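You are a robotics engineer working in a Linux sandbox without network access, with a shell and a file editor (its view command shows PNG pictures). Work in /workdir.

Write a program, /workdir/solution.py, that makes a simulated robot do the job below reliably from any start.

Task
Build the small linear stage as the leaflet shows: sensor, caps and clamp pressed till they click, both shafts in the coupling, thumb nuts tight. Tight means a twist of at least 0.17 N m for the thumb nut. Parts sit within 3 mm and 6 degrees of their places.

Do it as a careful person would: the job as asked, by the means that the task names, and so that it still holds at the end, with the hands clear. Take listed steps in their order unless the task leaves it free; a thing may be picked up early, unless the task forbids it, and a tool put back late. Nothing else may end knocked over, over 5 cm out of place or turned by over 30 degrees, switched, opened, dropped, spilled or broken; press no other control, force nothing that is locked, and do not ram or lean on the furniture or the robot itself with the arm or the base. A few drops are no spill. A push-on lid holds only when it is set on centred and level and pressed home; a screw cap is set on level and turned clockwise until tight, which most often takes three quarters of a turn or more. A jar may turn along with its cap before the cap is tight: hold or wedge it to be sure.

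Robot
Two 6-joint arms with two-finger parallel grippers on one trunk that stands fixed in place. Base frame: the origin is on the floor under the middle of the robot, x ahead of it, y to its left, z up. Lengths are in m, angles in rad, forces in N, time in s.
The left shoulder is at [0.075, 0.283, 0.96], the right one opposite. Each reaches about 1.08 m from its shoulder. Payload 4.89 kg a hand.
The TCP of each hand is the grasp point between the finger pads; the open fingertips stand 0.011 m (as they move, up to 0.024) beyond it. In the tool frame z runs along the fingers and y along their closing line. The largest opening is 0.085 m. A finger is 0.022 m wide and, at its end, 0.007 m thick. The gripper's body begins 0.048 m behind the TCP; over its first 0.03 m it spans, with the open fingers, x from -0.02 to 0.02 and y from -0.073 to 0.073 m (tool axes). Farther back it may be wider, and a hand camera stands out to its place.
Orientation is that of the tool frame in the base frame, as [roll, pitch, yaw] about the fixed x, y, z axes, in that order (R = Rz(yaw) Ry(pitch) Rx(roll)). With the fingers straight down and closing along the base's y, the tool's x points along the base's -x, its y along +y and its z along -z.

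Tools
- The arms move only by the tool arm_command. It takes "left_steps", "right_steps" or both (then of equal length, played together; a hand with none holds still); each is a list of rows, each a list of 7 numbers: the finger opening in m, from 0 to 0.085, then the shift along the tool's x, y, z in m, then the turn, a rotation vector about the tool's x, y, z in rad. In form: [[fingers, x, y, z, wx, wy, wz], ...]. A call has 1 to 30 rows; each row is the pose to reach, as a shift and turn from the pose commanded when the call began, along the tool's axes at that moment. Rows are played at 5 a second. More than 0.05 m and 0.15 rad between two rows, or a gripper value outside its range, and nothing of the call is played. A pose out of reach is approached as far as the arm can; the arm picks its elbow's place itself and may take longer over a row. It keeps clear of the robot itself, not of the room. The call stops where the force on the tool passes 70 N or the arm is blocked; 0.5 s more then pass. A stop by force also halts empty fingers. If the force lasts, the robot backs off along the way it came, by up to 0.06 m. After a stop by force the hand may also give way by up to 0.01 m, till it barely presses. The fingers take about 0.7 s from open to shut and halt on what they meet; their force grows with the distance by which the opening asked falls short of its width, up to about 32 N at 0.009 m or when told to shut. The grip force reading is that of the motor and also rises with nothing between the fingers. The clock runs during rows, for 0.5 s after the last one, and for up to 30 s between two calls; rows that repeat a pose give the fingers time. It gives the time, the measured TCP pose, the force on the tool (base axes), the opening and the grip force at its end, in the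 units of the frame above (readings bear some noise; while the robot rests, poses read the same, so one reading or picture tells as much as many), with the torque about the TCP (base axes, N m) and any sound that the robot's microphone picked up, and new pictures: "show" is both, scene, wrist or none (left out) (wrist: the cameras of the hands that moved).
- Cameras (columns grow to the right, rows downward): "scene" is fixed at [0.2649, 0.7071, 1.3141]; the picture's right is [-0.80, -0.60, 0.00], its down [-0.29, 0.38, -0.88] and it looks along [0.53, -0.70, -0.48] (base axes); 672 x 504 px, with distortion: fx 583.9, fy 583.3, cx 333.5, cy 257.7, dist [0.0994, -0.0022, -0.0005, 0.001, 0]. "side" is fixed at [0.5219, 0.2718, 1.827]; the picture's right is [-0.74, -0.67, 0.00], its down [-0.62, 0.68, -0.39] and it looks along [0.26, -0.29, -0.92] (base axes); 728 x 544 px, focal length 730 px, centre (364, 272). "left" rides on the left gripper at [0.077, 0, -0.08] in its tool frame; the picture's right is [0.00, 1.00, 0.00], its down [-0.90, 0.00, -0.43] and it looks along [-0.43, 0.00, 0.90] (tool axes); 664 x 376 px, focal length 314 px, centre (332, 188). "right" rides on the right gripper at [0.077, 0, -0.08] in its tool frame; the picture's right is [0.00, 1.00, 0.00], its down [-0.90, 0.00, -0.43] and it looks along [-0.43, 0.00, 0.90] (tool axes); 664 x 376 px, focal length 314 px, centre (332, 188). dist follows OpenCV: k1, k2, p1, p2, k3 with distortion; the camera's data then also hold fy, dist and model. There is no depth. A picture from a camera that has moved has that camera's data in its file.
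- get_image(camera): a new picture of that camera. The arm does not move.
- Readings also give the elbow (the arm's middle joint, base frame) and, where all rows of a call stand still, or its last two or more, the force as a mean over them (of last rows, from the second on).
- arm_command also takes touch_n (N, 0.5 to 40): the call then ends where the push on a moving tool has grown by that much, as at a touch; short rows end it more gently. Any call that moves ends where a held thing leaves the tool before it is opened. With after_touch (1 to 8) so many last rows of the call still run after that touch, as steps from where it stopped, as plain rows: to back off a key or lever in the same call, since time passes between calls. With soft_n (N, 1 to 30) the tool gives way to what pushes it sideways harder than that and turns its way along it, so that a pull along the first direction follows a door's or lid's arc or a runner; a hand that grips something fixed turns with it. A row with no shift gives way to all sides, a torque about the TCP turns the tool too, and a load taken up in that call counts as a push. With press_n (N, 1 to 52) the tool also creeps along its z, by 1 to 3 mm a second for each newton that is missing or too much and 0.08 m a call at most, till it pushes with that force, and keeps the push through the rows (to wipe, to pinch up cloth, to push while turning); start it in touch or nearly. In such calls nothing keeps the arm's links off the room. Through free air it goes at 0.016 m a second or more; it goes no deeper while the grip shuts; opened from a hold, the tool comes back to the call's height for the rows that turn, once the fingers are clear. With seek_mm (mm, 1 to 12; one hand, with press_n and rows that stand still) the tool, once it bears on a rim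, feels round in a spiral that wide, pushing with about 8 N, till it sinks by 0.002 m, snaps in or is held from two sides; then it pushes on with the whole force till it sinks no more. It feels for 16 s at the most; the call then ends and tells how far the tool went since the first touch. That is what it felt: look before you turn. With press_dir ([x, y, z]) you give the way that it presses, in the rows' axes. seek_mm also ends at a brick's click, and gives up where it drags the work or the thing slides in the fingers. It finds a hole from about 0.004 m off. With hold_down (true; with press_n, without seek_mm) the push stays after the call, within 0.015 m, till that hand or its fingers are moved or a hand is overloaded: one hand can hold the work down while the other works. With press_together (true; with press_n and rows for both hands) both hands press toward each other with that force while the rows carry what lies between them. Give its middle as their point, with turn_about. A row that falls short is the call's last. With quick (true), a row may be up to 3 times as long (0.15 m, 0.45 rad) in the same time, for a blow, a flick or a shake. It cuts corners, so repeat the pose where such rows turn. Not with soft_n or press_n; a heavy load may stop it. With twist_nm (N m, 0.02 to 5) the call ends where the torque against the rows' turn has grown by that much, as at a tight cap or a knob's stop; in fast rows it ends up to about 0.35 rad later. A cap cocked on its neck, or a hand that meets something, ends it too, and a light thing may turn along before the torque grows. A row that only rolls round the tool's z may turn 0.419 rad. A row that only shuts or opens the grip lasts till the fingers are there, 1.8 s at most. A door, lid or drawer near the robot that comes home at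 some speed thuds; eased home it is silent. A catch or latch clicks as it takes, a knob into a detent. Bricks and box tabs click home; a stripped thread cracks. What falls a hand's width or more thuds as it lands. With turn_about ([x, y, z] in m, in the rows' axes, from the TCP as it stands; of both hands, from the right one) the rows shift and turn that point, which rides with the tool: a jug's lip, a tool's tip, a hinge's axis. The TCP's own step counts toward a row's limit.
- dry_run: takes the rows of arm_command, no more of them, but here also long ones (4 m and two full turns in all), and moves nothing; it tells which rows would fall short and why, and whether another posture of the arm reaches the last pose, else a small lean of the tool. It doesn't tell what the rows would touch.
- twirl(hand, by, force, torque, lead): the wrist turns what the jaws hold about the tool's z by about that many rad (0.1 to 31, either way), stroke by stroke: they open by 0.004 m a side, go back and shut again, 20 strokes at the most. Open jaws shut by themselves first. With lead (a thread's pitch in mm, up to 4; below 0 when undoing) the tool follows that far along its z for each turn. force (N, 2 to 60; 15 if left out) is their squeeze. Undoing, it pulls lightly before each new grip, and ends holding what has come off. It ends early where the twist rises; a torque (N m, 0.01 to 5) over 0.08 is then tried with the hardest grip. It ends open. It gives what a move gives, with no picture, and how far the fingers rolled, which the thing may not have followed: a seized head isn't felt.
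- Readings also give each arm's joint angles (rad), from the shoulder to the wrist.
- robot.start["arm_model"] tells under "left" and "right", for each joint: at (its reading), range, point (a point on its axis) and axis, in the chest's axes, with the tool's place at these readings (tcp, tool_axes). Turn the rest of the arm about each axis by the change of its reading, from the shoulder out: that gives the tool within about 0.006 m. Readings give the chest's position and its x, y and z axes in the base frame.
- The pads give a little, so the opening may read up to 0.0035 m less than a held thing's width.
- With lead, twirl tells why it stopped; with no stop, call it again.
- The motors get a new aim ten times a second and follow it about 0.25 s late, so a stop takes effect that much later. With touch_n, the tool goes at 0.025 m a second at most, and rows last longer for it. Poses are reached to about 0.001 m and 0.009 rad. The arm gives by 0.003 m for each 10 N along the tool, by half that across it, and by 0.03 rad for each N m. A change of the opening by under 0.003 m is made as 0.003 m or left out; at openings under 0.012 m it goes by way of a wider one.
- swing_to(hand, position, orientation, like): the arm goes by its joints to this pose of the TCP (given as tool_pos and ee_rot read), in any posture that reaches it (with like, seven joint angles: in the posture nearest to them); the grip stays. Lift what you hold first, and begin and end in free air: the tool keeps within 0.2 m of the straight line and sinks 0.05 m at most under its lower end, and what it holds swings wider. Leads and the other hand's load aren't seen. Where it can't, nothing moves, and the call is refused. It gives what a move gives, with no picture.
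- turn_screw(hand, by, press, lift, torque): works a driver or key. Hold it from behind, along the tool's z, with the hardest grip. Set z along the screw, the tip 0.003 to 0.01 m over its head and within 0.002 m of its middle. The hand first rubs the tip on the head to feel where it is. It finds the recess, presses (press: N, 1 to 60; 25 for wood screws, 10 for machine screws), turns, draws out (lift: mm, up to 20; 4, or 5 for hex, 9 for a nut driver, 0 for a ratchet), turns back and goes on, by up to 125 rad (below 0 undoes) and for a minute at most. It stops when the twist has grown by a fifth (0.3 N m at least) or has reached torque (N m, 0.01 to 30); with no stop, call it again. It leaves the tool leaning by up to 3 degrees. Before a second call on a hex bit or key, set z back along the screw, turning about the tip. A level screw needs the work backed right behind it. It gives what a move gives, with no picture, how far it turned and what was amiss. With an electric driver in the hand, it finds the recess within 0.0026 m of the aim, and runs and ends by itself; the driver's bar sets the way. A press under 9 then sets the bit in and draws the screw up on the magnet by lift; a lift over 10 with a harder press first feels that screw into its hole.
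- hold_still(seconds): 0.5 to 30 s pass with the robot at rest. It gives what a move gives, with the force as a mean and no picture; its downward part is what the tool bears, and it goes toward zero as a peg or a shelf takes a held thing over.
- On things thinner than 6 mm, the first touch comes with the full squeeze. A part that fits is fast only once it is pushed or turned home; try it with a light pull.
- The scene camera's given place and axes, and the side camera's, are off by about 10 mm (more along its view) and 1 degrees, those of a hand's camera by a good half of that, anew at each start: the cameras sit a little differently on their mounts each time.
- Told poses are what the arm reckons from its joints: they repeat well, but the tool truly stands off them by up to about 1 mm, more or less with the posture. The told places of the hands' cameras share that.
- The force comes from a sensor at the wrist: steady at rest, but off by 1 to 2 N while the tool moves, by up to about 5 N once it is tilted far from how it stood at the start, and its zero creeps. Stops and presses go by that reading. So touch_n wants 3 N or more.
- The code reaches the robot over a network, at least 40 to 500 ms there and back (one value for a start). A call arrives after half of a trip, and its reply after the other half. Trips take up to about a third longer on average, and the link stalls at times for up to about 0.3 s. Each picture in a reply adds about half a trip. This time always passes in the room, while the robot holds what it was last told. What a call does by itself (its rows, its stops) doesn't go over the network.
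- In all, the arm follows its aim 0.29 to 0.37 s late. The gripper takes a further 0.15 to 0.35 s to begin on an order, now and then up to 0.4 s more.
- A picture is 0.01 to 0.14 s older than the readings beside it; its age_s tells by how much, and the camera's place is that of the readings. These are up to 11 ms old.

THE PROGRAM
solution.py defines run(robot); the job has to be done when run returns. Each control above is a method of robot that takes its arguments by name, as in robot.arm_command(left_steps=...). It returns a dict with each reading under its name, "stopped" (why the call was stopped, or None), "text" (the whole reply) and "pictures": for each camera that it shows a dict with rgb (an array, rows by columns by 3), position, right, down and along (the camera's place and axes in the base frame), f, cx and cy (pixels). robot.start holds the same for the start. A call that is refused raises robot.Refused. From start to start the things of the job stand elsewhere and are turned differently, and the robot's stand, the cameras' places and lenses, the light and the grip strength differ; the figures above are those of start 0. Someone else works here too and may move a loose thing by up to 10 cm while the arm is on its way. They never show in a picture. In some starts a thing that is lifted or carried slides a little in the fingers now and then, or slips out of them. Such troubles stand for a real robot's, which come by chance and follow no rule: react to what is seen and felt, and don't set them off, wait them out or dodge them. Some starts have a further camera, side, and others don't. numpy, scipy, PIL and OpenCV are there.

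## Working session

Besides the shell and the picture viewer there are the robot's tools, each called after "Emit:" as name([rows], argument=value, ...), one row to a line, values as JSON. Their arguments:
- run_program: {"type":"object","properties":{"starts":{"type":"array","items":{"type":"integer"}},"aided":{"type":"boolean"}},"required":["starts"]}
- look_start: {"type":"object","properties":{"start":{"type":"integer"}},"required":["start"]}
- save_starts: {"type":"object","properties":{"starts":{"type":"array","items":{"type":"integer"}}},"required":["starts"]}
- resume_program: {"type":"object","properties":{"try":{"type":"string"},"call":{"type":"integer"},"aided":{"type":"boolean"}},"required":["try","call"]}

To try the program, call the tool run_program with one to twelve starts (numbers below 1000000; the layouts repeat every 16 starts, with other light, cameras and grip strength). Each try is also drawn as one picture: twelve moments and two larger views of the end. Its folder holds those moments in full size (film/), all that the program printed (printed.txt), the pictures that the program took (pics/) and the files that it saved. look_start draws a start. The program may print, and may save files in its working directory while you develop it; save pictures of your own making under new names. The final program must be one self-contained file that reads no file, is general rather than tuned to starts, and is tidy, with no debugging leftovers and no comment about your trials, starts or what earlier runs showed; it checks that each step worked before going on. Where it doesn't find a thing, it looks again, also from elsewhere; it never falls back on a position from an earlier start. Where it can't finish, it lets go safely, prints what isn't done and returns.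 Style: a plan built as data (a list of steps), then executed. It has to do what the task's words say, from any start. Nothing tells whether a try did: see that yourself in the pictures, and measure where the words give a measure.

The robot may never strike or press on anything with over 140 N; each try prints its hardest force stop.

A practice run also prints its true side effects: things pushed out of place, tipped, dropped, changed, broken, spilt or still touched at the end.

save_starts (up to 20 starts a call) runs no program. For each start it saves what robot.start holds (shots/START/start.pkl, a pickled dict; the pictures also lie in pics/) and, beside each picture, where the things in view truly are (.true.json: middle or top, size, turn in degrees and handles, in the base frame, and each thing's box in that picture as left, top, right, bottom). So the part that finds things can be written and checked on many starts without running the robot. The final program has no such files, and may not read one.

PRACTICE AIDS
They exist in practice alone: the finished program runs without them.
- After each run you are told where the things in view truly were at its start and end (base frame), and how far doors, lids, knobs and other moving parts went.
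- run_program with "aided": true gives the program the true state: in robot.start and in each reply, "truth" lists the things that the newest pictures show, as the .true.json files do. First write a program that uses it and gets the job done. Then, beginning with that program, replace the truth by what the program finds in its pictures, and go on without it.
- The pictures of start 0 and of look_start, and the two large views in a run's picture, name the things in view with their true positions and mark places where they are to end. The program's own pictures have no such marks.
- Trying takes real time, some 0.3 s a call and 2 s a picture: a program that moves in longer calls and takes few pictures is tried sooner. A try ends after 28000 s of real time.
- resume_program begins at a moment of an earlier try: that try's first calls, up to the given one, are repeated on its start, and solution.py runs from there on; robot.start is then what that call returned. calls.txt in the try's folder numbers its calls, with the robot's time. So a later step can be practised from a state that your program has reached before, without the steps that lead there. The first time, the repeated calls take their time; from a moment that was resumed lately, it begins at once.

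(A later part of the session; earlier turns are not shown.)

```bash
cd /workdir; sed -n '/STEP screw/,$p' runs/010_start3/log.txt | cut -c1-200
```

```text
STEP screw call 56 cpu 35
   inspect screw True [670.4 120.5 750.5][ -0.1  -0.  120.7] pic 19  | true err [-0.  -0.1 -0.5] tilt 0 on bed [-109.1 -143.7   11. ]
   grasp right w 0.01 cost 0.0 lean 0 roll -88 stop False
   load pic 21 score 0.89 d [ 0.  -0.2 -0.1] [-0.  -0.7 -0.1] w 0.0096  | true err [-0.1 -0.  -0.6] tilt 1 on bed [ 53.   -2.9 111. ]
   bed True 0.67 d [-0.   1.1 -1.1][ 0.  -0.   0.1]  | true err [ 0.5 -0.  -0.5] tilt 0
   load pic 22 score 0.81 d [ 0. -0.  0.] [-0.  0. -0.] w 0.0096  | true err [ 0.4 -0.1 -0.3] tilt 1 on bed [53.  -2.9 73. ]
   bed True 0.39 d [ 0.1  0.1 -0.2][ 0.   0.  -0.1]  | true err [ 0.5 -0.1 -0.8] tilt 0
      # 73 r {'touch_n': 5} F [0.7, 0.0, -2.3] M [0.08, 0.01, 0.03] w 0.0096 stopped in row 8 touch 
      at [53.4 -1.5 67. ][-0.  -0.4  0.5]
      # 74 r {'touch_n': 8} F [1.3, -0.4, -1.6] M [0.13, -0.04, 0.02] w 0.0096 stopped in row 15 touch 
      at [53.1 -0.6 53. ][-0.2  0.1  0.3]
      # 75 r {'touch_n': 10} F [2.9, -1.3, 0.4] M [0.01, -0.05, 0.04] w 0.0096 stopped in row 10 touch 
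      at [54.1 -0.3 47.1][ 0.2 -0.5  0.1]
   bed True 0.68 d [-0.2  0.1 -0.2][-0.   0.  -0.1]  | true err [ 0.6  0.1 -0.9] tilt 0
   SEATED screw 0.69 [54.2 -0.5 45.8][-1.4  0.1 -0. ] pic 23  | true err [-0.4 -0.1 -1.2] tilt 2 on bed [54.   0.1 46. ]
STEP first cap call 78 cpu 37
   inspect cap True [ 670.4 -170.   747.7][-0.  -0.  97.2] pic 24  | true err [-0.6 -0.  -0.3] tilt 0 on bed [ 181.4 -148.2    8. ]
   grasp right w 0.016 cost 0.0 lean 0 roll -3 stop False
   load pic 26 score 0.96 d [-0.3 -0.1  0.8] [-0.   0.8 -0.1] w 0.0161  | true err [ 0.  -0.3 -0.6] tilt 0 on bed [-37.    0.6 108. ]
   bed True 0.74 d [ 0.3 -0.5 -0.1][-0.1 -0.   0.1]  | true err [ 0.1 -0.2 -1. ] tilt 0
   load pic 27 score 1.02 d [-0.2 -0.   0.4] [ 0.  -0.5 -0.1] w 0.0161  | true err [ 0.2  0.  -1.7] tilt 0 on bed [-37.   -0.4  71. ]
   bed True 0.65 d [-0.4 -0.1 -0.1][-0.1  0.1 -0. ]  | true err [ 0.1  0.2 -1.2] tilt 0
      # 92 r {'touch_n': 8} F [0.7, -0.1, 1.0] M [0.03, 0.08, 0.02] w 0.0161 stopped in row 14 touch 
      at [-36.8   0.   59.2][179.9   0.4  -0.2]
      # 93 r {'touch_n': 26} F [0.4, -0.2, 2.0] M [-0.02, 0.06, 0.03] w 0.0161 stopped in row 13 touch {'heard': 'snap'}
      at [-36.6   0.   58. ][179.9   0.4  -0.2]
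   bed True 0.69 d [-0.  -0.1  0.1][-0.1 -0.1  0.1]  | true err [-0.1  0.2 -1. ] tilt 0
   SEATED cap 0.88 [-36.8   0.3  58. ][ 0.4 -0.   0.4] pic 28  | true err [-0.1  0.  -2. ] tilt 0 on bed [-37.    0.6  59. ]
STEP second cap call 96 cpu 39
   inspect cap True [ 799.3 -316.7  747.4][-0.  -0.  84.6] pic 29  | true err [ 0.3  0.3 -0.6] tilt 0 on bed [330.7 -22.8   8. ]
   grasp right w 0.016 cost 0.0 lean 0 roll -3 stop False
   load pic 31 score 0.92 d [-0.2 -0.1  0.6] [0.  0.6 0.1] w 0.0161  | true err [ 0.   0.6 -1.3] tilt 0 on bed [159.   -0.8 109. ]
   bed True 0.72 d [ 0.1 -0.3  0.4][0.  0.1 0.1]  | true err [-0.3  0.1 -0.6] tilt 0
   load pic 32 score 0.94 d [-0.1 -0.   0.2] [-0.  -0.1  0.1] w 0.0161  | true err [ 0.3  0.5 -1. ] tilt 0 on bed [159.   -0.8  72. ]
   bed True 0.59 d [ 0.   0.1 -0.2][ 0. -0. -0.]  | true err [-0.2  0.1 -0.8] tilt 0
      # 110 r {'touch_n': 8} F [0.7, -0.6, -2.1] M [-0.07, 0.13, 0.01] w 0.0161 stopped in row 14 touch {'heard': 'snap'}
      at [159.2   0.1  58.5][179.9  -0.2   0.1]
   bed True 0.65 d [ 0.  -0.3  0.1][-0. -0.  0.]  | true err [-0.5  0.1 -0.8] tilt 0
   SEATED cap 0.9 [159.    0.8  57.1][ 0.4 -0.  -0.1] pic 33  | true err [ 0.8  0.1 -2.9] tilt 0 on bed [159.   -0.8  59. ]
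STEP coupling call 113 cpu 41
   inspect coupling True [952.3 307.7 757. ][  0.    0.  112.3] pic 34  | true err [-1.7 -0.3  0. ] tilt 90 on bed [-291.5  143.1   17. ]
   grasp left w 0.021 cost 0.0 lean 0 roll -69 stop False
   load pic 36 score 0.84 d [ 0.5 -0.1 -0.7] [0.  1.1 0. ] w 0.0211  | true err [-1.1  1.1  1.2] tilt 90 on bed [-83.   -1.6 110. ]
   bed True 0.79 d [ 0.4 -0.2  0.1][ 0.1 -0.  -0.1]  | true err [-0.7 -0.3 -0.7] tilt 0
   load pic 37 score 0.77 d [ 0.5  0.1 -0.4] [-0.  -1.8  0.1] w 0.0211  | true err [-0.9  1.6  1.7] tilt 89 on bed [-83.   -1.6  46. ]
   bed True 0.77 d [-0.   0.2  1.3][ 0.  -0.2 -0. ]  | true err [-0.5 -0.3  0.6] tilt 0
      # 128 l {'touch_n': 4} F [-0.5, 0.1, -0.5] M [-0.02, -0.07, 0.0] w 0.0211 None 
      at [-84.   -1.8  46.1][179.8   0.2  -0.1]
      # 129 l {'touch_n': 3} F [0.7, 1.3, -0.4] M [-0.09, -0.04, 0.01] w 0.0211 stopped in row 9 touch 
      at [-77.7  -1.3  46.9][179.8   0.2  -0.1]
      # 130 l {'touch_n': 4} F [0.7, 1.2, -0.6] M [-0.09, -0.05, 0.0] w 0.0211 stopped in row 4 touch 
      at [-77.3  -1.   47.1][179.8   0.2  -0.3]
      # 131 l {'touch_n': 5} F [1.0, 0.7, -0.1] M [-0.17, -0.04, 0.0] w 0.0211 stopped in row 4 touch 
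      at [-77.1  -0.8  46.9][179.9   0.4  -0.3]
   load pic 38 score 0.79 d [ 0.1  0.  -0.2] [0.  0.  0.1] w 0.0211  | true err [-1.   1.4  1.3] tilt 91 on bed [-83.   -1.6  46. ]
   bed True 0.79 d [ 0.2 -0.1  0.3][ 0.  -0.2 -0. ]  | true err [-0.7 -0.5  0.9] tilt 0
      # 136 l {'touch_n': 4} F [0.2, 0.7, -0.6] M [-0.13, 0.02, -0.01] w 0.0211 None 
      at [-84.8  -2.6  45.4][179.9   0.3  -0.8]
      # 137 l {'touch_n': 3} F [0.2, 1.0, -0.1] M [-0.07, -0.06, -0.01] w 0.0211 stopped in row 10 touch 
      at [-78.2  -1.6  46.4][179.9   0.3  -0.8]
      # 138 l {'touch_n': 4} F [0.3, 0.8, 0.4] M [-0.04, -0.1, 0.0] w 0.0211 stopped in row 4 touch 
      at [-77.4  -1.1  46.7][179.9   0.3  -0.8]
      # 139 l {'touch_n': 5} F [2.3, -0.5, 1.7] M [-0.16, -0.15, 0.02] w 0.0211 stopped in row 4 touch 
      at [-76.5  -1.1  46.9][-180.    -0.3    0.4]
   load pic 39 score 0.79 d [ 0.1 -0.  -0.1] [ 0.  -0.1  0. ] w 0.0211  | true err [-1.1  1.1  2.3] tilt 91 on bed [-84.   -1.5  45. ]
   bed True 0.78 d [ 0.1 -0.1  0.3][ 0.  -0.1 -0. ]  | true err [-0.8 -0.6  1.2] tilt 0
      # 144 l {'touch_n': 4} F [-0.1, 0.0, 0.0] M [-0.02, -0.03, -0.02] w 0.0211 None 
      at [-85.4  -2.2  47.6][179.9   0.3  -0.8]
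      # 145 l {'touch_n': 3} F [0.5, 1.4, -0.4] M [-0.13, -0.08, -0.01] w 0.0211 stopped in row 11 touch 
      at [-77.7  -1.2  47. ][180.    0.3  -0.8]
      # 146 l {'touch_n': 4} F [0.7, 0.2, -0.1] M [-0.09, -0.07, 0.0] w 0.0211 stopped in row 11 touch 
      at [-69.   -1.2  47.3][179.9   0.3  -0.1]
      # 147 l {'touch_n': 5} F [2.4, 1.8, 0.1] M [-0.07, -0.17, -0.01] w 0.0211 None 
      at [-65.6  -1.   47.2][180.    0.4  -0.3]
   load pic 40 score 0.79 d [ 0. -0.  0.] [-0.  0. -0.] w 0.0211  | true err [-1.5  1.6  1.4] tilt 91 on bed [-83.   -0.6  46. ]
   bed True 0.78 d [-0.2 -0.4  0.1][-0.  -0.1  0. ]  | true err [-1.1 -0.4  1.3] tilt 0
   load pic 41 score 0.79 d [ 0.  -0.  -0.1] [ 0. -0. -0.] w 0.0211  | true err [-1.4  1.2  2.2] tilt 91 on bed [-84.   -1.5  43. ]
   bed True 0.78 d [0.2 0.2 0. ][-0. -0.  0.]  | true err [-0.9 -0.6  1.4] tilt 0
      # 154 l {'touch_n': 4} F [0.2, 0.2, -0.9] M [-0.04, 0.02, 0.0] w 0.0211 None 
      at [-84.6  -1.3  45.4][179.8   0.5  -0.3]
      # 155 l {'touch_n': 3} F [-0.5, 1.9, -0.8] M [-0.15, -0.09, -0.03] w 0.0211 stopped in row 9 touch 
      at [-79.2  -1.4  45. ][179.8   0.5  -0.4]
      # 156 l {'touch_n': 4} F [-0.2, 1.9, -0.7] M [-0.1, -0.07, -0.03] w 0.0211 stopped in row 3 touch 
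      at [-79.2  -1.6  44.9][179.8   0.5  -0.4]
      # 157 l {'touch_n': 5} F [-0.2, 0.2, -1.0] M [-0.02, -0.04, -0.03] w 0.0211 stopped in row 5 touch 
      at [-78.8  -1.7  45.1][179.8   0.5  -0.8]
   load pic 42 score 0.78 d [ 0.  0. -0.] [-0.  0.  0.] w 0.0211  | true err [-0.6  1.9  1.5] tilt 91 on bed [-85.   -1.5  44. ]
   bed True 0.77 d [1.2 0.1 0. ][ 0. -0. -0.]  | true err [-0.8  0.2  1.4] tilt 0
   load pic 43 score 0.79 d [ 0. -0. -0.] [ 0.  0. -0.] w 0.0211  | true err [-1.6  1.6  1.6] tilt 91 on bed [-84.   -0.5  45. ]
   bed True 0.79 d [-0.1 -0.3 -0. ][ 0. -0.  0.]  | true err [-1.   0.2  1.3] tilt 0
      # 164 l {'touch_n': 4} F [-0.1, 0.4, -0.7] M [-0.06, -0.04, 0.0] w 0.0211 None 
      at [-84.9  -1.2  46.3][179.7   0.5  -0.8]
      # 165 l {'touch_n': 3} F [-0.5, 0.7, -0.1] M [-0.05, -0.06, -0.01] w 0.0211 stopped in row 10 touch 
      at [-77.8  -0.1  46.4][179.7   0.5  -0.8]
      # 166 l {'touch_n': 4} F [0.0, 1.3, 0.1] M [-0.07, -0.01, 0.0] w 0.0211 stopped in row 4 touch 
      at [-77.9  -0.1  46.3][179.7   0.5  -0.8]
      # 167 l {'touch_n': 5} F [-0.6, 1.8, 1.3] M [-0.08, -0.04, -0.01] w 0.0211 stopped in row 4 touch 
      at [-77.8  -0.1  46.3][179.7   0.5  -0.7]
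   load pic 44 score 0.78 d [ 0. -0. -0.] [0. 0. 0.] w 0.0211  | true err [-1.   2.1  1.4] tilt 91 on bed [-83.   -0.6  44. ]
   bed True 0.78 d [-0.   0.2  0. ][ 0.  0. -0.]  | true err [-0.9  0.3  1.4] tilt 0
   load pic 45 score 0.78 d [-0.   0.   0.1] [-0. -0. -0.] w 0.0211  | true err [-1.   1.7  2.1] tilt 91 on bed [-83.1  -2.6  44. ]
   bed True 0.77 d [-0.   0.1 -0. ][-0.  0. -0.]  | true err [-0.8  0.3  1.3] tilt 0
      # 174 l {'touch_n': 4} F [-0.5, 0.2, -0.9] M [-0.03, -0.08, -0.01] w 0.0211 None 
      at [-84.   -3.3  46.1][179.8   0.5  -0.8]
      # 175 l {'touch_n': 3} F [-0.8, 1.7, 0.0] M [-0.1, -0.15, 0.0] w 0.0211 stopped in row 8 touch 
      at [-79.1  -3.1  45.5][179.8   0.5  -0.8]
      # 176 l {'touch_n': 4} F [-0.6, 0.4, -0.9] M [-0.08, -0.11, -0.01] w 0.0211 stopped in row 4 touch 
      at [-78.6  -3.2  45.7][179.8   0.5  -0.8]
      # 177 l {'touch_n': 5} F [0.2, 0.1, -1.1] M [-0.02, 0.02, -0.02] w 0.0211 stopped in row 5 touch 
      at [-78.2  -3.1  45.6][179.8   0.5  -0.8]
TROUBLE the coupling does not go into its place score 0.77 pic 45 call 179
   load pic 46 score 0.89 d [-0.4 -0.   0.4] [ 0.   2.1 -0.1] w 0.0211  | true err [-0.8  1.   1.3] tilt 91 on bed [  11.  -117.2   36. ]
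      # 183 l {'touch_n': 3} F [-0.7, 0.9, 0.3] M [-0.13, -0.13, -0.01] w 0.0211 stopped in row 6 touch 
      at [  10.5 -117.2   10.9][180.   -0.8  -1.1]
   inspect bed True [815.   11.6 740.5][ -0.3  -0.2 -89.4] pic 47  | true err [-1.   0.6  0.5] tilt 0
STEP coupling call 187 cpu 49
   inspect coupling True [698.4  -0.7 750.8][-127.3  127.2    0. ] pic 48  | true err [-0.6  0.3 -0.2] tilt 90 on bed [  10.  -117.2   11. ]
   grasp left w 0.021 cost 0.0 lean 0 roll -67 stop False
   load pic 50 score 0.84 d [ 0.4 -0.1 -0.9] [0.  0.9 0. ] w 0.0211  | true err [-1.1  0.4  0.5] tilt 90 on bed [-85.    1.5 111. ]
   bed True 0.8 d [ 0.5  0.2 -0.3][0.1 0.  0.1]  | true err [-0.7  0.1  0.3] tilt 0
   load pic 51 score 0.78 d [ 0.6  0.1 -0.5] [-0.  -1.7  0.1] w 0.0211  | true err [-1.4  1.4  1.3] tilt 89 on bed [-84.    1.5  47. ]
   bed True 0.76 d [-0.1  0.1  0.8][-0.  -0.1  0.1]  | true err [-0.6  0.2  1. ] tilt 0
      # 201 l {'touch_n': 4} F [-0.5, -0.2, -0.1] M [0.03, -0.1, -0.03] w 0.0211 None 
      at [-84.1   0.7  46.5][179.8  -0.   -0. ]
      # 202 l {'touch_n': 3} F [0.0, 0.8, -0.9] M [-0.1, 0.0, -0.03] w 0.0211 stopped in row 10 touch 
      at [-77.5   0.1  46.5][179.8  -0.   -0. ]
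      # 203 l {'touch_n': 4} F [-1.2, 0.8, -0.6] M [-0.17, -0.12, -0.03] w 0.0211 stopped in row 4 touch 
      at [-76.9   0.3  46.6][179.8  -0.    0.1]
      # 204 l {'touch_n': 5} F [-0.8, 1.4, -0.9] M [-0.16, -0.11, -0.02] w 0.0211 stopped in row 4 touch 
      at [-77.2   0.4  46.3][179.8  -0.   -0. ]
   load pic 52 score 0.81 d [ 0.2 -0.  -0.2] [ 0.  -0.   0.1] w 0.0211  | true err [-1.4  0.8  1.8] tilt 90 on bed [-84.    1.5  46. ]
   bed True 0.78 d [ 0.4 -0.1  0. ][-0.  -0.1 -0. ]  | true err [-0.7 -0.2  1. ] tilt 0
      # 209 l {'touch_n': 4} F [-0.1, 0.2, -0.2] M [-0.03, -0.02, 0.0] w 0.0211 None 
      at [-84.4   0.6  45.4][179.8  -0.1  -0.1]
      # 210 l {'touch_n': 3} F [-0.7, 1.2, 0.1] M [-0.14, -0.07, -0.03] w 0.0211 stopped in row 8 touch 
      at [-77.8   0.6  45.9][179.8  -0.1  -0.1]
      # 211 l {'touch_n': 4} F [-1.3, 1.8, 1.5] M [-0.09, -0.08, -0.03] w 0.0211 stopped in row 4 touch 
      at [-77.3   0.5  46.3][179.8  -0.1   0.1]
      # 212 l {'touch_n': 5} F [-0.7, 2.1, 1.8] M [-0.13, -0.03, -0.03] w 0.0211 stopped in row 4 touch 
      at [-77.2   0.7  46.3][179.8  -0.1   0.1]
   load pic 53 score 0.8 d [ 0.1 -0.1 -0.2] [ 0.  -0.1 -0. ] w 0.0211  | true err [-1.2  1.1  1.8] tilt 90 on bed [-84.    1.5  45. ]
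   bed True 0.77 d [0.1 0.2 0.1][-0.  -0.1 -0.1]  | true err [-0.6 -0.3  1.2] tilt 0
      # 217 l {'touch_n': 4} F [0.2, 1.1, -0.7] M [-0.15, 0.01, -0.02] w 0.0211 None 
      at [-84.9   0.5  47.5][179.8   0.   -0.1]
      # 218 l {'touch_n': 3} F [-0.5, 0.7, -0.1] M [-0.11, -0.09, -0.02] w 0.0211 stopped in row 11 touch 
      at [-77.5   0.7  47.2][179.8   0.    0. ]
      # 219 l {'touch_n': 4} F [-0.6, -0.2, -0.3] M [-0.06, 0.07, -0.05] w 0.0211 stopped in row 4 touch 
      at [-77.    0.5  47.2][179.7   0.    0. ]
      # 220 l {'touch_n': 5} F [-1.5, 1.0, -0.6] M [-0.08, 0.02, -0.03] w 0.0211 None 
      at [-64.9   0.5  47.1][179.7   0.   -0.1]
   bed True 0.78 d [-0.2 -0.2 -0.4][ 0.   0.2 -0.1]  | true err [-0.8 -0.1  0.7] tilt 0
   SEATED coupling 0.78 [-64.    0.3  46.7][ 0.1 -2.3 -0.3] pic 54  | true err [-1.2  1.2  2. ] tilt 87 on bed [-63.    1.1  45. ]
STEP motor call 223 cpu 62
   inspect motor True [728.3 299.1 760.9][   0.     0.  -153.7] pic 55  | true err [-0.9  0.6 -0.1] tilt 0 on bed [-289.   -81.8   21. ]
   grasp left w 0.042 cost 0.0 lean 0 roll 24 stop False
   load pic 57 score 1.08 d [-0.   0.1  0.1] [-0.1 -0.3  0.2] w 0.042  | true err [-0.8  0.6 -0.3] tilt 0 on bed [-135.     1.4  121. ]
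   bed True 0.48 d [-0.3  0.1 -0.2][-0.   0.1 -0. ]  | true err [-0.7  0.2  0.5] tilt 0
   load pic 58 score 1.08 d [ 0. -0.  0.] [-0. -0. -0.] w 0.042  | true err [-0.6 -0.1 -0.3] tilt 1 on bed [-136.     1.4  102. ]
   bed True 0.45 d [ 0.   0.1 -0. ][-0.   0.1  0. ]  | true err [-0.5  0.2  0.5] tilt 0
      # 237 l {'touch_n': 4} F [-0.6, 0.8, -2.4] M [0.0, -0.11, 0.01] w 0.042 None 
      at [-135.1    0.5   46.3][179.9  -0.5   0.5]
      # 238 l {'touch_n': 3} F [-0.8, 0.3, -2.8] M [0.02, -0.12, -0.02] w 0.042 stopped in row 3 touch 
      at [-133.6    0.7   46.3][179.9  -0.5   0.2]
      # 239 l {'touch_n': 4} F [-0.8, 0.8, -2.6] M [-0.07, -0.12, -0.02] w 0.042 stopped in row 10 touch 
      at [-126.4    0.3   46.1][179.9  -0.5   0.2]
      # 240 l {'touch_n': 5} F [-1.4, 1.2, -2.9] M [0.1, -0.05, -0.03] w 0.042 None 
      at [-116.6    0.6   45.9][179.9  -0.5   0.1]
   bed True 0.76 d [-0.2 -0.   0.2][0.  0.1 0. ]  | true err [-0.6  0.4  0.7] tilt 0
   SEATED motor 0.93 [-116.7    0.4   45.9][ 0.1  0.2 -0.5] pic 59  | true err [-0.6  0.2  0.3] tilt 0 on bed [-117.    1.   46.]
STEP clamp call 243 cpu 64
   inspect clamp True [918.1 -97.4 747.8][ -0.1   0.  144.5] pic 60  | true err [ 0.1  0.6 -0.2] tilt 0 on bed [110.8 100.1   8. ]
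   grasp right w 0.016 cost 0.0 lean 15 roll 44 stop False
   load pic 62 score 0.93 d [ 0.3 -0.1  0.5] [-0.   0.1 -0.1] w 0.0161  | true err [-0.6  0.7 -0.5] tilt 0 on bed [-111.     0.9  108. ]
   bed True 0.53 d [ 0.3 -0.5 -0.4][ 0.  -0.  -0.2]  | true err [-1.   0.   0.3] tilt 0
   load pic 63 score 0.96 d [-0.1  0.   0.2] [-0.   0.2 -0. ] w 0.0161  | true err [-0.5 -0.2 -0.3] tilt 0 on bed [-112.    1.   88.]
   bed True 0.5 d [ 0.1  0.2 -0.2][-0.1 -0.   0.1]  | true err [-0.8 -0.   0.2] tilt 0
      # 258 r {'touch_n': 8} F [0.5, 0.6, 1.2] M [-0.11, 0.05, -0.01] w 0.0161 stopped in row 13 touch 
      at [-111.     0.1   76.4][ 0.3 -0.1 -0.1]
      # 259 r {'touch_n': 26} F [-4.7, -3.3, 3.6] M [-0.09, -0.12, 0.02] w 0.0161 stopped in row 13 touch {'heard': 'snap'}
      at [-110.8    0.    75.1][ 0.5 -0.1 -0.1]
   bed True 0.51 d [-0.   0.2 -0.3][-0.1 -0.1 -0.2]  | true err [-0.6  0.  -0.2] tilt 0
   SEATED clamp 0.83 [-110.9   -0.3   75.3][-0.2  0.   0.3] pic 64  | true err [-0.3  0.2 -0.4] tilt 0 on bed [-111.     0.9   75. ]
STEP plate call 262 cpu 67
   inspect plate True [899.9 389.9 760.8][  0.1   0.  110.1] pic 65  | true err [-1.1  0.9 -0.2] tilt 0 on bed [-376.5   91.6   21. ]
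   grasp left w 0.058 cost 0.0 lean 0 roll -77 stop False
   load pic 67 score 1.03 d [-0.3  0.  -0.1] [-0.  -0.1 -0. ] w 0.0581  | true err [-1.   0.1 -0.4] tilt 0 on bed [ 52.    2.1 104. ]
   bed True 0.4 d [-0.1  0.2  0.1][0.  0.  0.5]  | true err [-0.4  0.1 -0.1] tilt 0
   load pic 68 score 1.02 d [-0.  0. -0.] [ 0.  -0.1  0. ] w 0.0581  | true err [-1.   0.5  0. ] tilt 0 on bed [52.1  3.1 82. ]
   bed True 0.4 d [ 2.  -0.  -0.6][ 0.   0.2 -0.1]  | true err [-0.4 -1.9 -0.7] tilt 0
   load pic 69 score 1.03 d [ 0.  0. -0.] [0. 0. 0.] w 0.0581  | true err [-1.   0.2 -0.2] tilt 0 on bed [54.1  3.1 82. ]
   bed True 0.4 d [-1.1  0.1  0.6][0.  0.  0.1]  | true err [-0.3 -0.8 -0.1] tilt 0
      # 281 l {'touch_n': 5} F [-0.1, 1.4, 0.8] M [-0.23, -0.06, 0.0] w 0.0581 stopped in row 6 touch 
      at [52.3  3.1 79.1][0.1 0.3 0.3]
      # 282 l {'touch_n': 8} F [-0.3, 1.1, 1.3] M [-0.22, -0.09, 0.0] w 0.0581 stopped in row 5 touch 
      at [52.1  2.8 79.1][0.1 0.3 0.3]
      # 283 l {'touch_n': 10} F [-0.5, 1.4, 1.3] M [-0.23, -0.06, 0.0] w 0.0581 stopped in row 6 touch 
      at [52.1  2.9 79.1][0.1 0.3 0.3]
   load pic 70 score 1.04 d [-0.  0. -0.] [ 0. -0. -0.] w 0.0581  | true err [-1.   0.6  0.5] tilt 0 on bed [53.1  3.1 83. ]
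   bed True 0.41 d [-0.  -0.4  0.3][ 0.  0. -0.]  | true err [-0.6 -0.8  0.2] tilt 0
      # 287 l {'touch_n': 5} F [0.5, 1.3, 0.7] M [-0.21, 0.01, -0.01] w 0.0581 stopped in row 7 touch 
      at [52.7  2.6 79.1][0.1 0.3 0.4]
      # 288 l {'touch_n': 8} F [0.7, 1.3, 1.0] M [-0.22, 0.06, -0.01] w 0.0581 stopped in row 5 touch 
      at [52.7  2.6 79.1][0.1 0.3 0.4]
      # 289 l {'touch_n': 10} F [0.4, 1.1, 1.4] M [-0.2, 0.05, -0.02] w 0.0581 stopped in row 6 touch 
      at [52.7  2.6 79.1][0.1 0.3 0.4]
   load pic 71 score 1.03 d [-0. -0. -0.] [0. 0. 0.] w 0.0581  | true err [-0.5 -0.4 -0. ] tilt 0 on bed [53.   2.1 83. ]
   bed True 0.41 d [ 0.   0.3 -0.1][ 0.  -0.   0.1]  | true err [-0.3 -0.8  0.1] tilt 0
      # 293 l {'touch_n': 5} F [-0.6, 0.9, 0.7] M [-0.13, -0.08, 0.0] w 0.0581 stopped in row 7 touch 
      at [53.3  3.1 79. ][0.1 0.3 0.3]
      # 294 l {'touch_n': 8} F [0.1, 0.6, 0.8] M [-0.11, -0.02, 0.01] w 0.0581 stopped in row 5 touch 
      at [53.3  3.1 79. ][0.1 0.3 0.3]
      # 295 l {'touch_n': 10} F [-0.4, 0.8, 0.9] M [-0.11, -0.07, 0.0] w 0.0581 stopped in row 6 touch 
      at [53.3  3.2 79. ][0.1 0.3 0.3]
   load pic 72 score 0.98 d [0. 0. 0.] [-0.  0. -0.] w 0.0581  | true err [-0.6  0.2 -0.3] tilt 0 on bed [54.1  3.1 84. ]
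   bed True 0.42 d [-0.   0.1  0.1][ 0.  0. -0.]  | true err [-0.3 -0.8  0.2] tilt 0
   load pic 73 score 1.02 d [-0.  0. -0.] [ 0. -0.  0.] w 0.0581  | true err [-1.3  0.4  0.1] tilt 0 on bed [52.1  3.1 84. ]
   bed True 0.41 d [ 0.  -0.1 -0. ][0. 0. 0.]  | true err [-0.4 -0.8  0.1] tilt 0
      # 301 l {'touch_n': 5} F [-0.6, 1.2, 0.2] M [-0.17, -0.08, -0.02] w 0.0581 stopped in row 7 touch 
      at [50.7  2.9 79. ][0.1 0.3 0.3]
      # 302 l {'touch_n': 8} F [-0.3, 1.3, 0.4] M [-0.18, -0.07, -0.02] w 0.0581 stopped in row 5 touch 
      at [50.7  2.9 79. ][0.1 0.3 0.3]
      # 303 l {'touch_n': 10} F [-0.1, 0.8, 0.9] M [-0.13, -0.03, -0.02] w 0.0581 stopped in row 6 touch 
      at [50.7  2.9 79. ][0.1 0.3 0.3]
   load pic 74 score 1.04 d [ 0.  0. -0.] [ 0.  0. -0.] w 0.0581  | true err [-1.3 -0.2  0.3] tilt 0 on bed [51.1  3.1 83. ]
   bed True 0.41 d [-0.4 -0.1 -0.2][-0.  0. -0.]  | true err [-0.5 -0.3 -0. ] tilt 0
      # 307 l {'touch_n': 5} F [-0.5, 0.9, 0.4] M [-0.17, -0.1, 0.01] w 0.0581 stopped in row 7 touch 
      at [52.3  4.3 78.7][0.1 0.3 0.3]
      # 308 l {'touch_n': 8} F [-0.9, 1.0, 0.9] M [-0.19, -0.15, -0.01] w 0.0581 stopped in row 6 touch 
      at [52.3  4.3 78.7][0.1 0.3 0.3]
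      # 309 l {'touch_n': 10} F [-0.9, 1.3, 1.5] M [-0.21, -0.13, -0.01] w 0.0581 stopped in row 6 touch 
      at [52.3  4.3 78.7][0.1 0.3 0.3]
   load pic 75 score 0.98 d [ 0. -0.  0.] [-0.  0. -0.] w 0.0581  | true err [-0.6  0.5 -0.2] tilt 0 on bed [53.1  4.1 84. ]
   bed True 0.4 d [-0.   0.1  0.1][0. 0. 0.]  | true err [-0.4 -0.3  0.1] tilt 0
   load pic 76 score 0.98 d [-0.  0. -0.] [-0. -0.  0.] w 0.0581  | true err [-1.1 -0.1 -0.4] tilt 0 on bed [52.   2.1 85. ]
   bed True 0.41 d [ 0. -0. -0.][0. 0. 0.]  | true err [-0.4 -0.3  0.1] tilt 0
      # 315 l {'touch_n': 5} F [0.0, 1.4, 0.2] M [-0.22, -0.01, -0.03] w 0.0581 stopped in row 7 touch 
      at [52.6  1.6 79.1][0.1 0.3 0.3]
      # 316 l {'touch_n': 8} F [0.1, 1.2, 0.5] M [-0.17, 0.03, -0.03] w 0.0581 stopped in row 5 touch 
      at [52.6  1.7 79.1][0.1 0.3 0.3]
      # 317 l {'touch_n': 10} F [0.1, 1.4, 1.1] M [-0.2, 0.06, -0.04] w 0.0581 stopped in row 6 touch 
      at [52.6  1.7 79.1][0.1 0.3 0.3]
TROUBLE the plate does not go into its place score 0.41 pic 76 call 318
   load pic 77 score 1.0 d [ 0. -0.  0.] [-0.  0.  0.] w 0.0581  | true err [-0.8  0.5 -0.3] tilt 0 on bed [   8.  -113.2   35. ]
      # 322 l {'touch_n': 3} F [-1.2, 1.1, 0.6] M [-0.21, -0.13, -0.03] w 0.0581 stopped in row 9 touch 
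      at [   8.1 -113.6    5.3][ 0.2  0.1 -0.2]
   inspect bed True [815.5  11.5 740.2][  0.1  -0.1 -89.4] pic 78  | true err [-0.5  0.5  0.2] tilt 0
STEP plate call 326 cpu 70
   inspect plate True [702.3   1.9 744.7][ -0.    0.  -89.5] pic 79  | true err [-0.7  0.9 -0.3] tilt 0 on bed [   8.  -113.2    5. ]
   grasp left w 0.058 cost 0.0 lean 0 roll -67 stop False
   load pic 81 score 1.01 d [-0.1  0.  -0.1] [-0.1 -0.3 -0.1] w 0.0581  | true err [-0.6  0.3  0.2] tilt 0 on bed [ 54.    0.1 105. ]
   bed True 0.41 d [ 0.6  0.1 -0.1][0.  0.  0.1]  | true err [-0.4 -0.1  0.1] tilt 0
   load pic 82 score 0.94 d [ 0. -0. -0.] [-0.1  0.  -0. ] w 0.0581  | true err [-0.5 -0.   0.2] tilt 0 on bed [54.   0.1 84. ]
   bed True 0.48 d [0.8 0.1 0.1][ 0.  0. -0.]  | true err [-0.3 -0.9  0.2] tilt 0
      # 340 l {'touch_n': 5} F [0.3, 0.9, -0.1] M [-0.16, -0.03, -0.01] w 0.0581 stopped in row 18 touch 
      at [54.3  1.1 62.8][ 0.  -0.1 -0.2]
   bed True 0.6 d [ 1.  -0.  -0.7][ 0.   0.2 -0.1]  | true err [-0.3 -1.9 -0.5] tilt 0
   SEATED plate 0.77 [53.1  0.8 63.5][-0.2 -0.5 -0.3] pic 83  | true err [-1.   0.8 -0.2] tilt 0 on bed [56.  1. 63.]
STEP first nut call 343 cpu 72
   inspect nut True [ 795.4 -240.4  748.5][ 0.  -0.  -7.9] pic 84  | true err [-0.6  0.6 -0.5] tilt 0 on bed [251.6 -24.4   9. ]
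   grasp right w 0.022 cost 0.0 lean 0 roll 4 stop False
   load pic 86 score 0.84 d [ 0.1 -0.1  0.5] [-0.  -0.5 -0. ] w 0.0216  | true err [-0.6  0.3 -0.7] tilt 0 on bed [ 38.7 -17.7 108. ]
   bed True 0.57 d [-2.1  0.7 -0. ][-0.  -0.1  0.1]  | true err [ 0.3  0.2 -0.5] tilt 0
   load pic 87 score 0.87 d [-0.3 -0.  -0. ] [-0.  -1.5  0. ] w 0.0216  | true err [ 0.5 -0.2 -0.6] tilt 0 on bed [ 36.7 -17.6  87. ]
   bed True 0.58 d [-0.2 -0.1  0.2][-0.  -0.1 -0.1]  | true err [ 0.2  0.5 -0.4] tilt 0
      # 359 r {'touch_n': 4} F [0.1, -0.4, 0.1] M [0.05, 0.09, 0.0] w 0.0216 stopped in row 4 touch 
      at [ 36.5 -17.2  83.3][  0.   -0.3 104.8]
      # 360 r {'hand': 'right', 'by': 31, 'force': 20, 'torque': 0.25, 'lead': 1.0} F [0.6, 0.4, -0.1] M [-0.04, 0.1, 0.01] w 0.0324 None {'fingers rolled': 18.326, 'strokes': 7}
      # 361 r {'hand': 'right', 'by': 31, 'force': 20, 'torque': 0.25, 'lead': 1.0} F [0.6, 0.6, -0.2] M [-0.06, 0.11, 0.02] w 0.0324 None {'fingers rolled': 15.708, 'strokes': 6}
      # 362 r {'hand': 'right', 'by': 31, 'force': 20, 'torque': 0.25, 'lead': 1.0} F [0.5, 0.5, -0.5] M [-0.06, 0.09, 0.03] w 0.0329 the twist at the wrist rose to the torque asked for {'fingers roll
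   bed True 0.6 d [ 0.   0.3 -0.3][-0.  -0.   0.1]  | true err [ 0.4  0.4 -0.7] tilt 0
TROUBLE the nut does not sit in its place score 0.76 pic 88 call 365
   inspect bed True [815.9  11.2 739.9][  0.   -0.1 -89.3] pic 89  | true err [-0.1  0.2 -0.1] tilt 0
STEP first nut call 368 cpu 75
   inspect nut True [795.6 -27.2 818. ][-0.6 -1.  19.7] pic 90  | true err [-1.4 -0.2  1. ] tilt 0 on bed [ 37.7 -19.7  77. ]
   grasp right w 0.022 cost 0.0 lean 1 roll 1 stop False
   load pic 92 score 0.66 d [-2.5 -0.1  6.5] [ 0.   8.7 -0. ] w 0.0216  | true err [ 2.3  1.5 -2.3] tilt 11 on bed [ 35.2 -12.4  84. ]
   bed False 0.29 d [0. 0. 0.][0. 0. 0.]  | true err [  5.9   2.2 -20.1] tilt 10
TROUBLE the bed is no longer where it was score 0.29 pic 92 call 379
      # 380 r {} F [0.8, 0.2, -0.5] M [-0.02, 0.13, 0.03] w 0.0 stopped in row 6 (right hand): the held thing left the tool; the commanded pose is now the measured one 
TROUBLE the nut slipped out of the fingers score 0.29 pic 92 call 380
PRINT Not done: first nut: the nut slipped out of the fingers
END cpu 80
```

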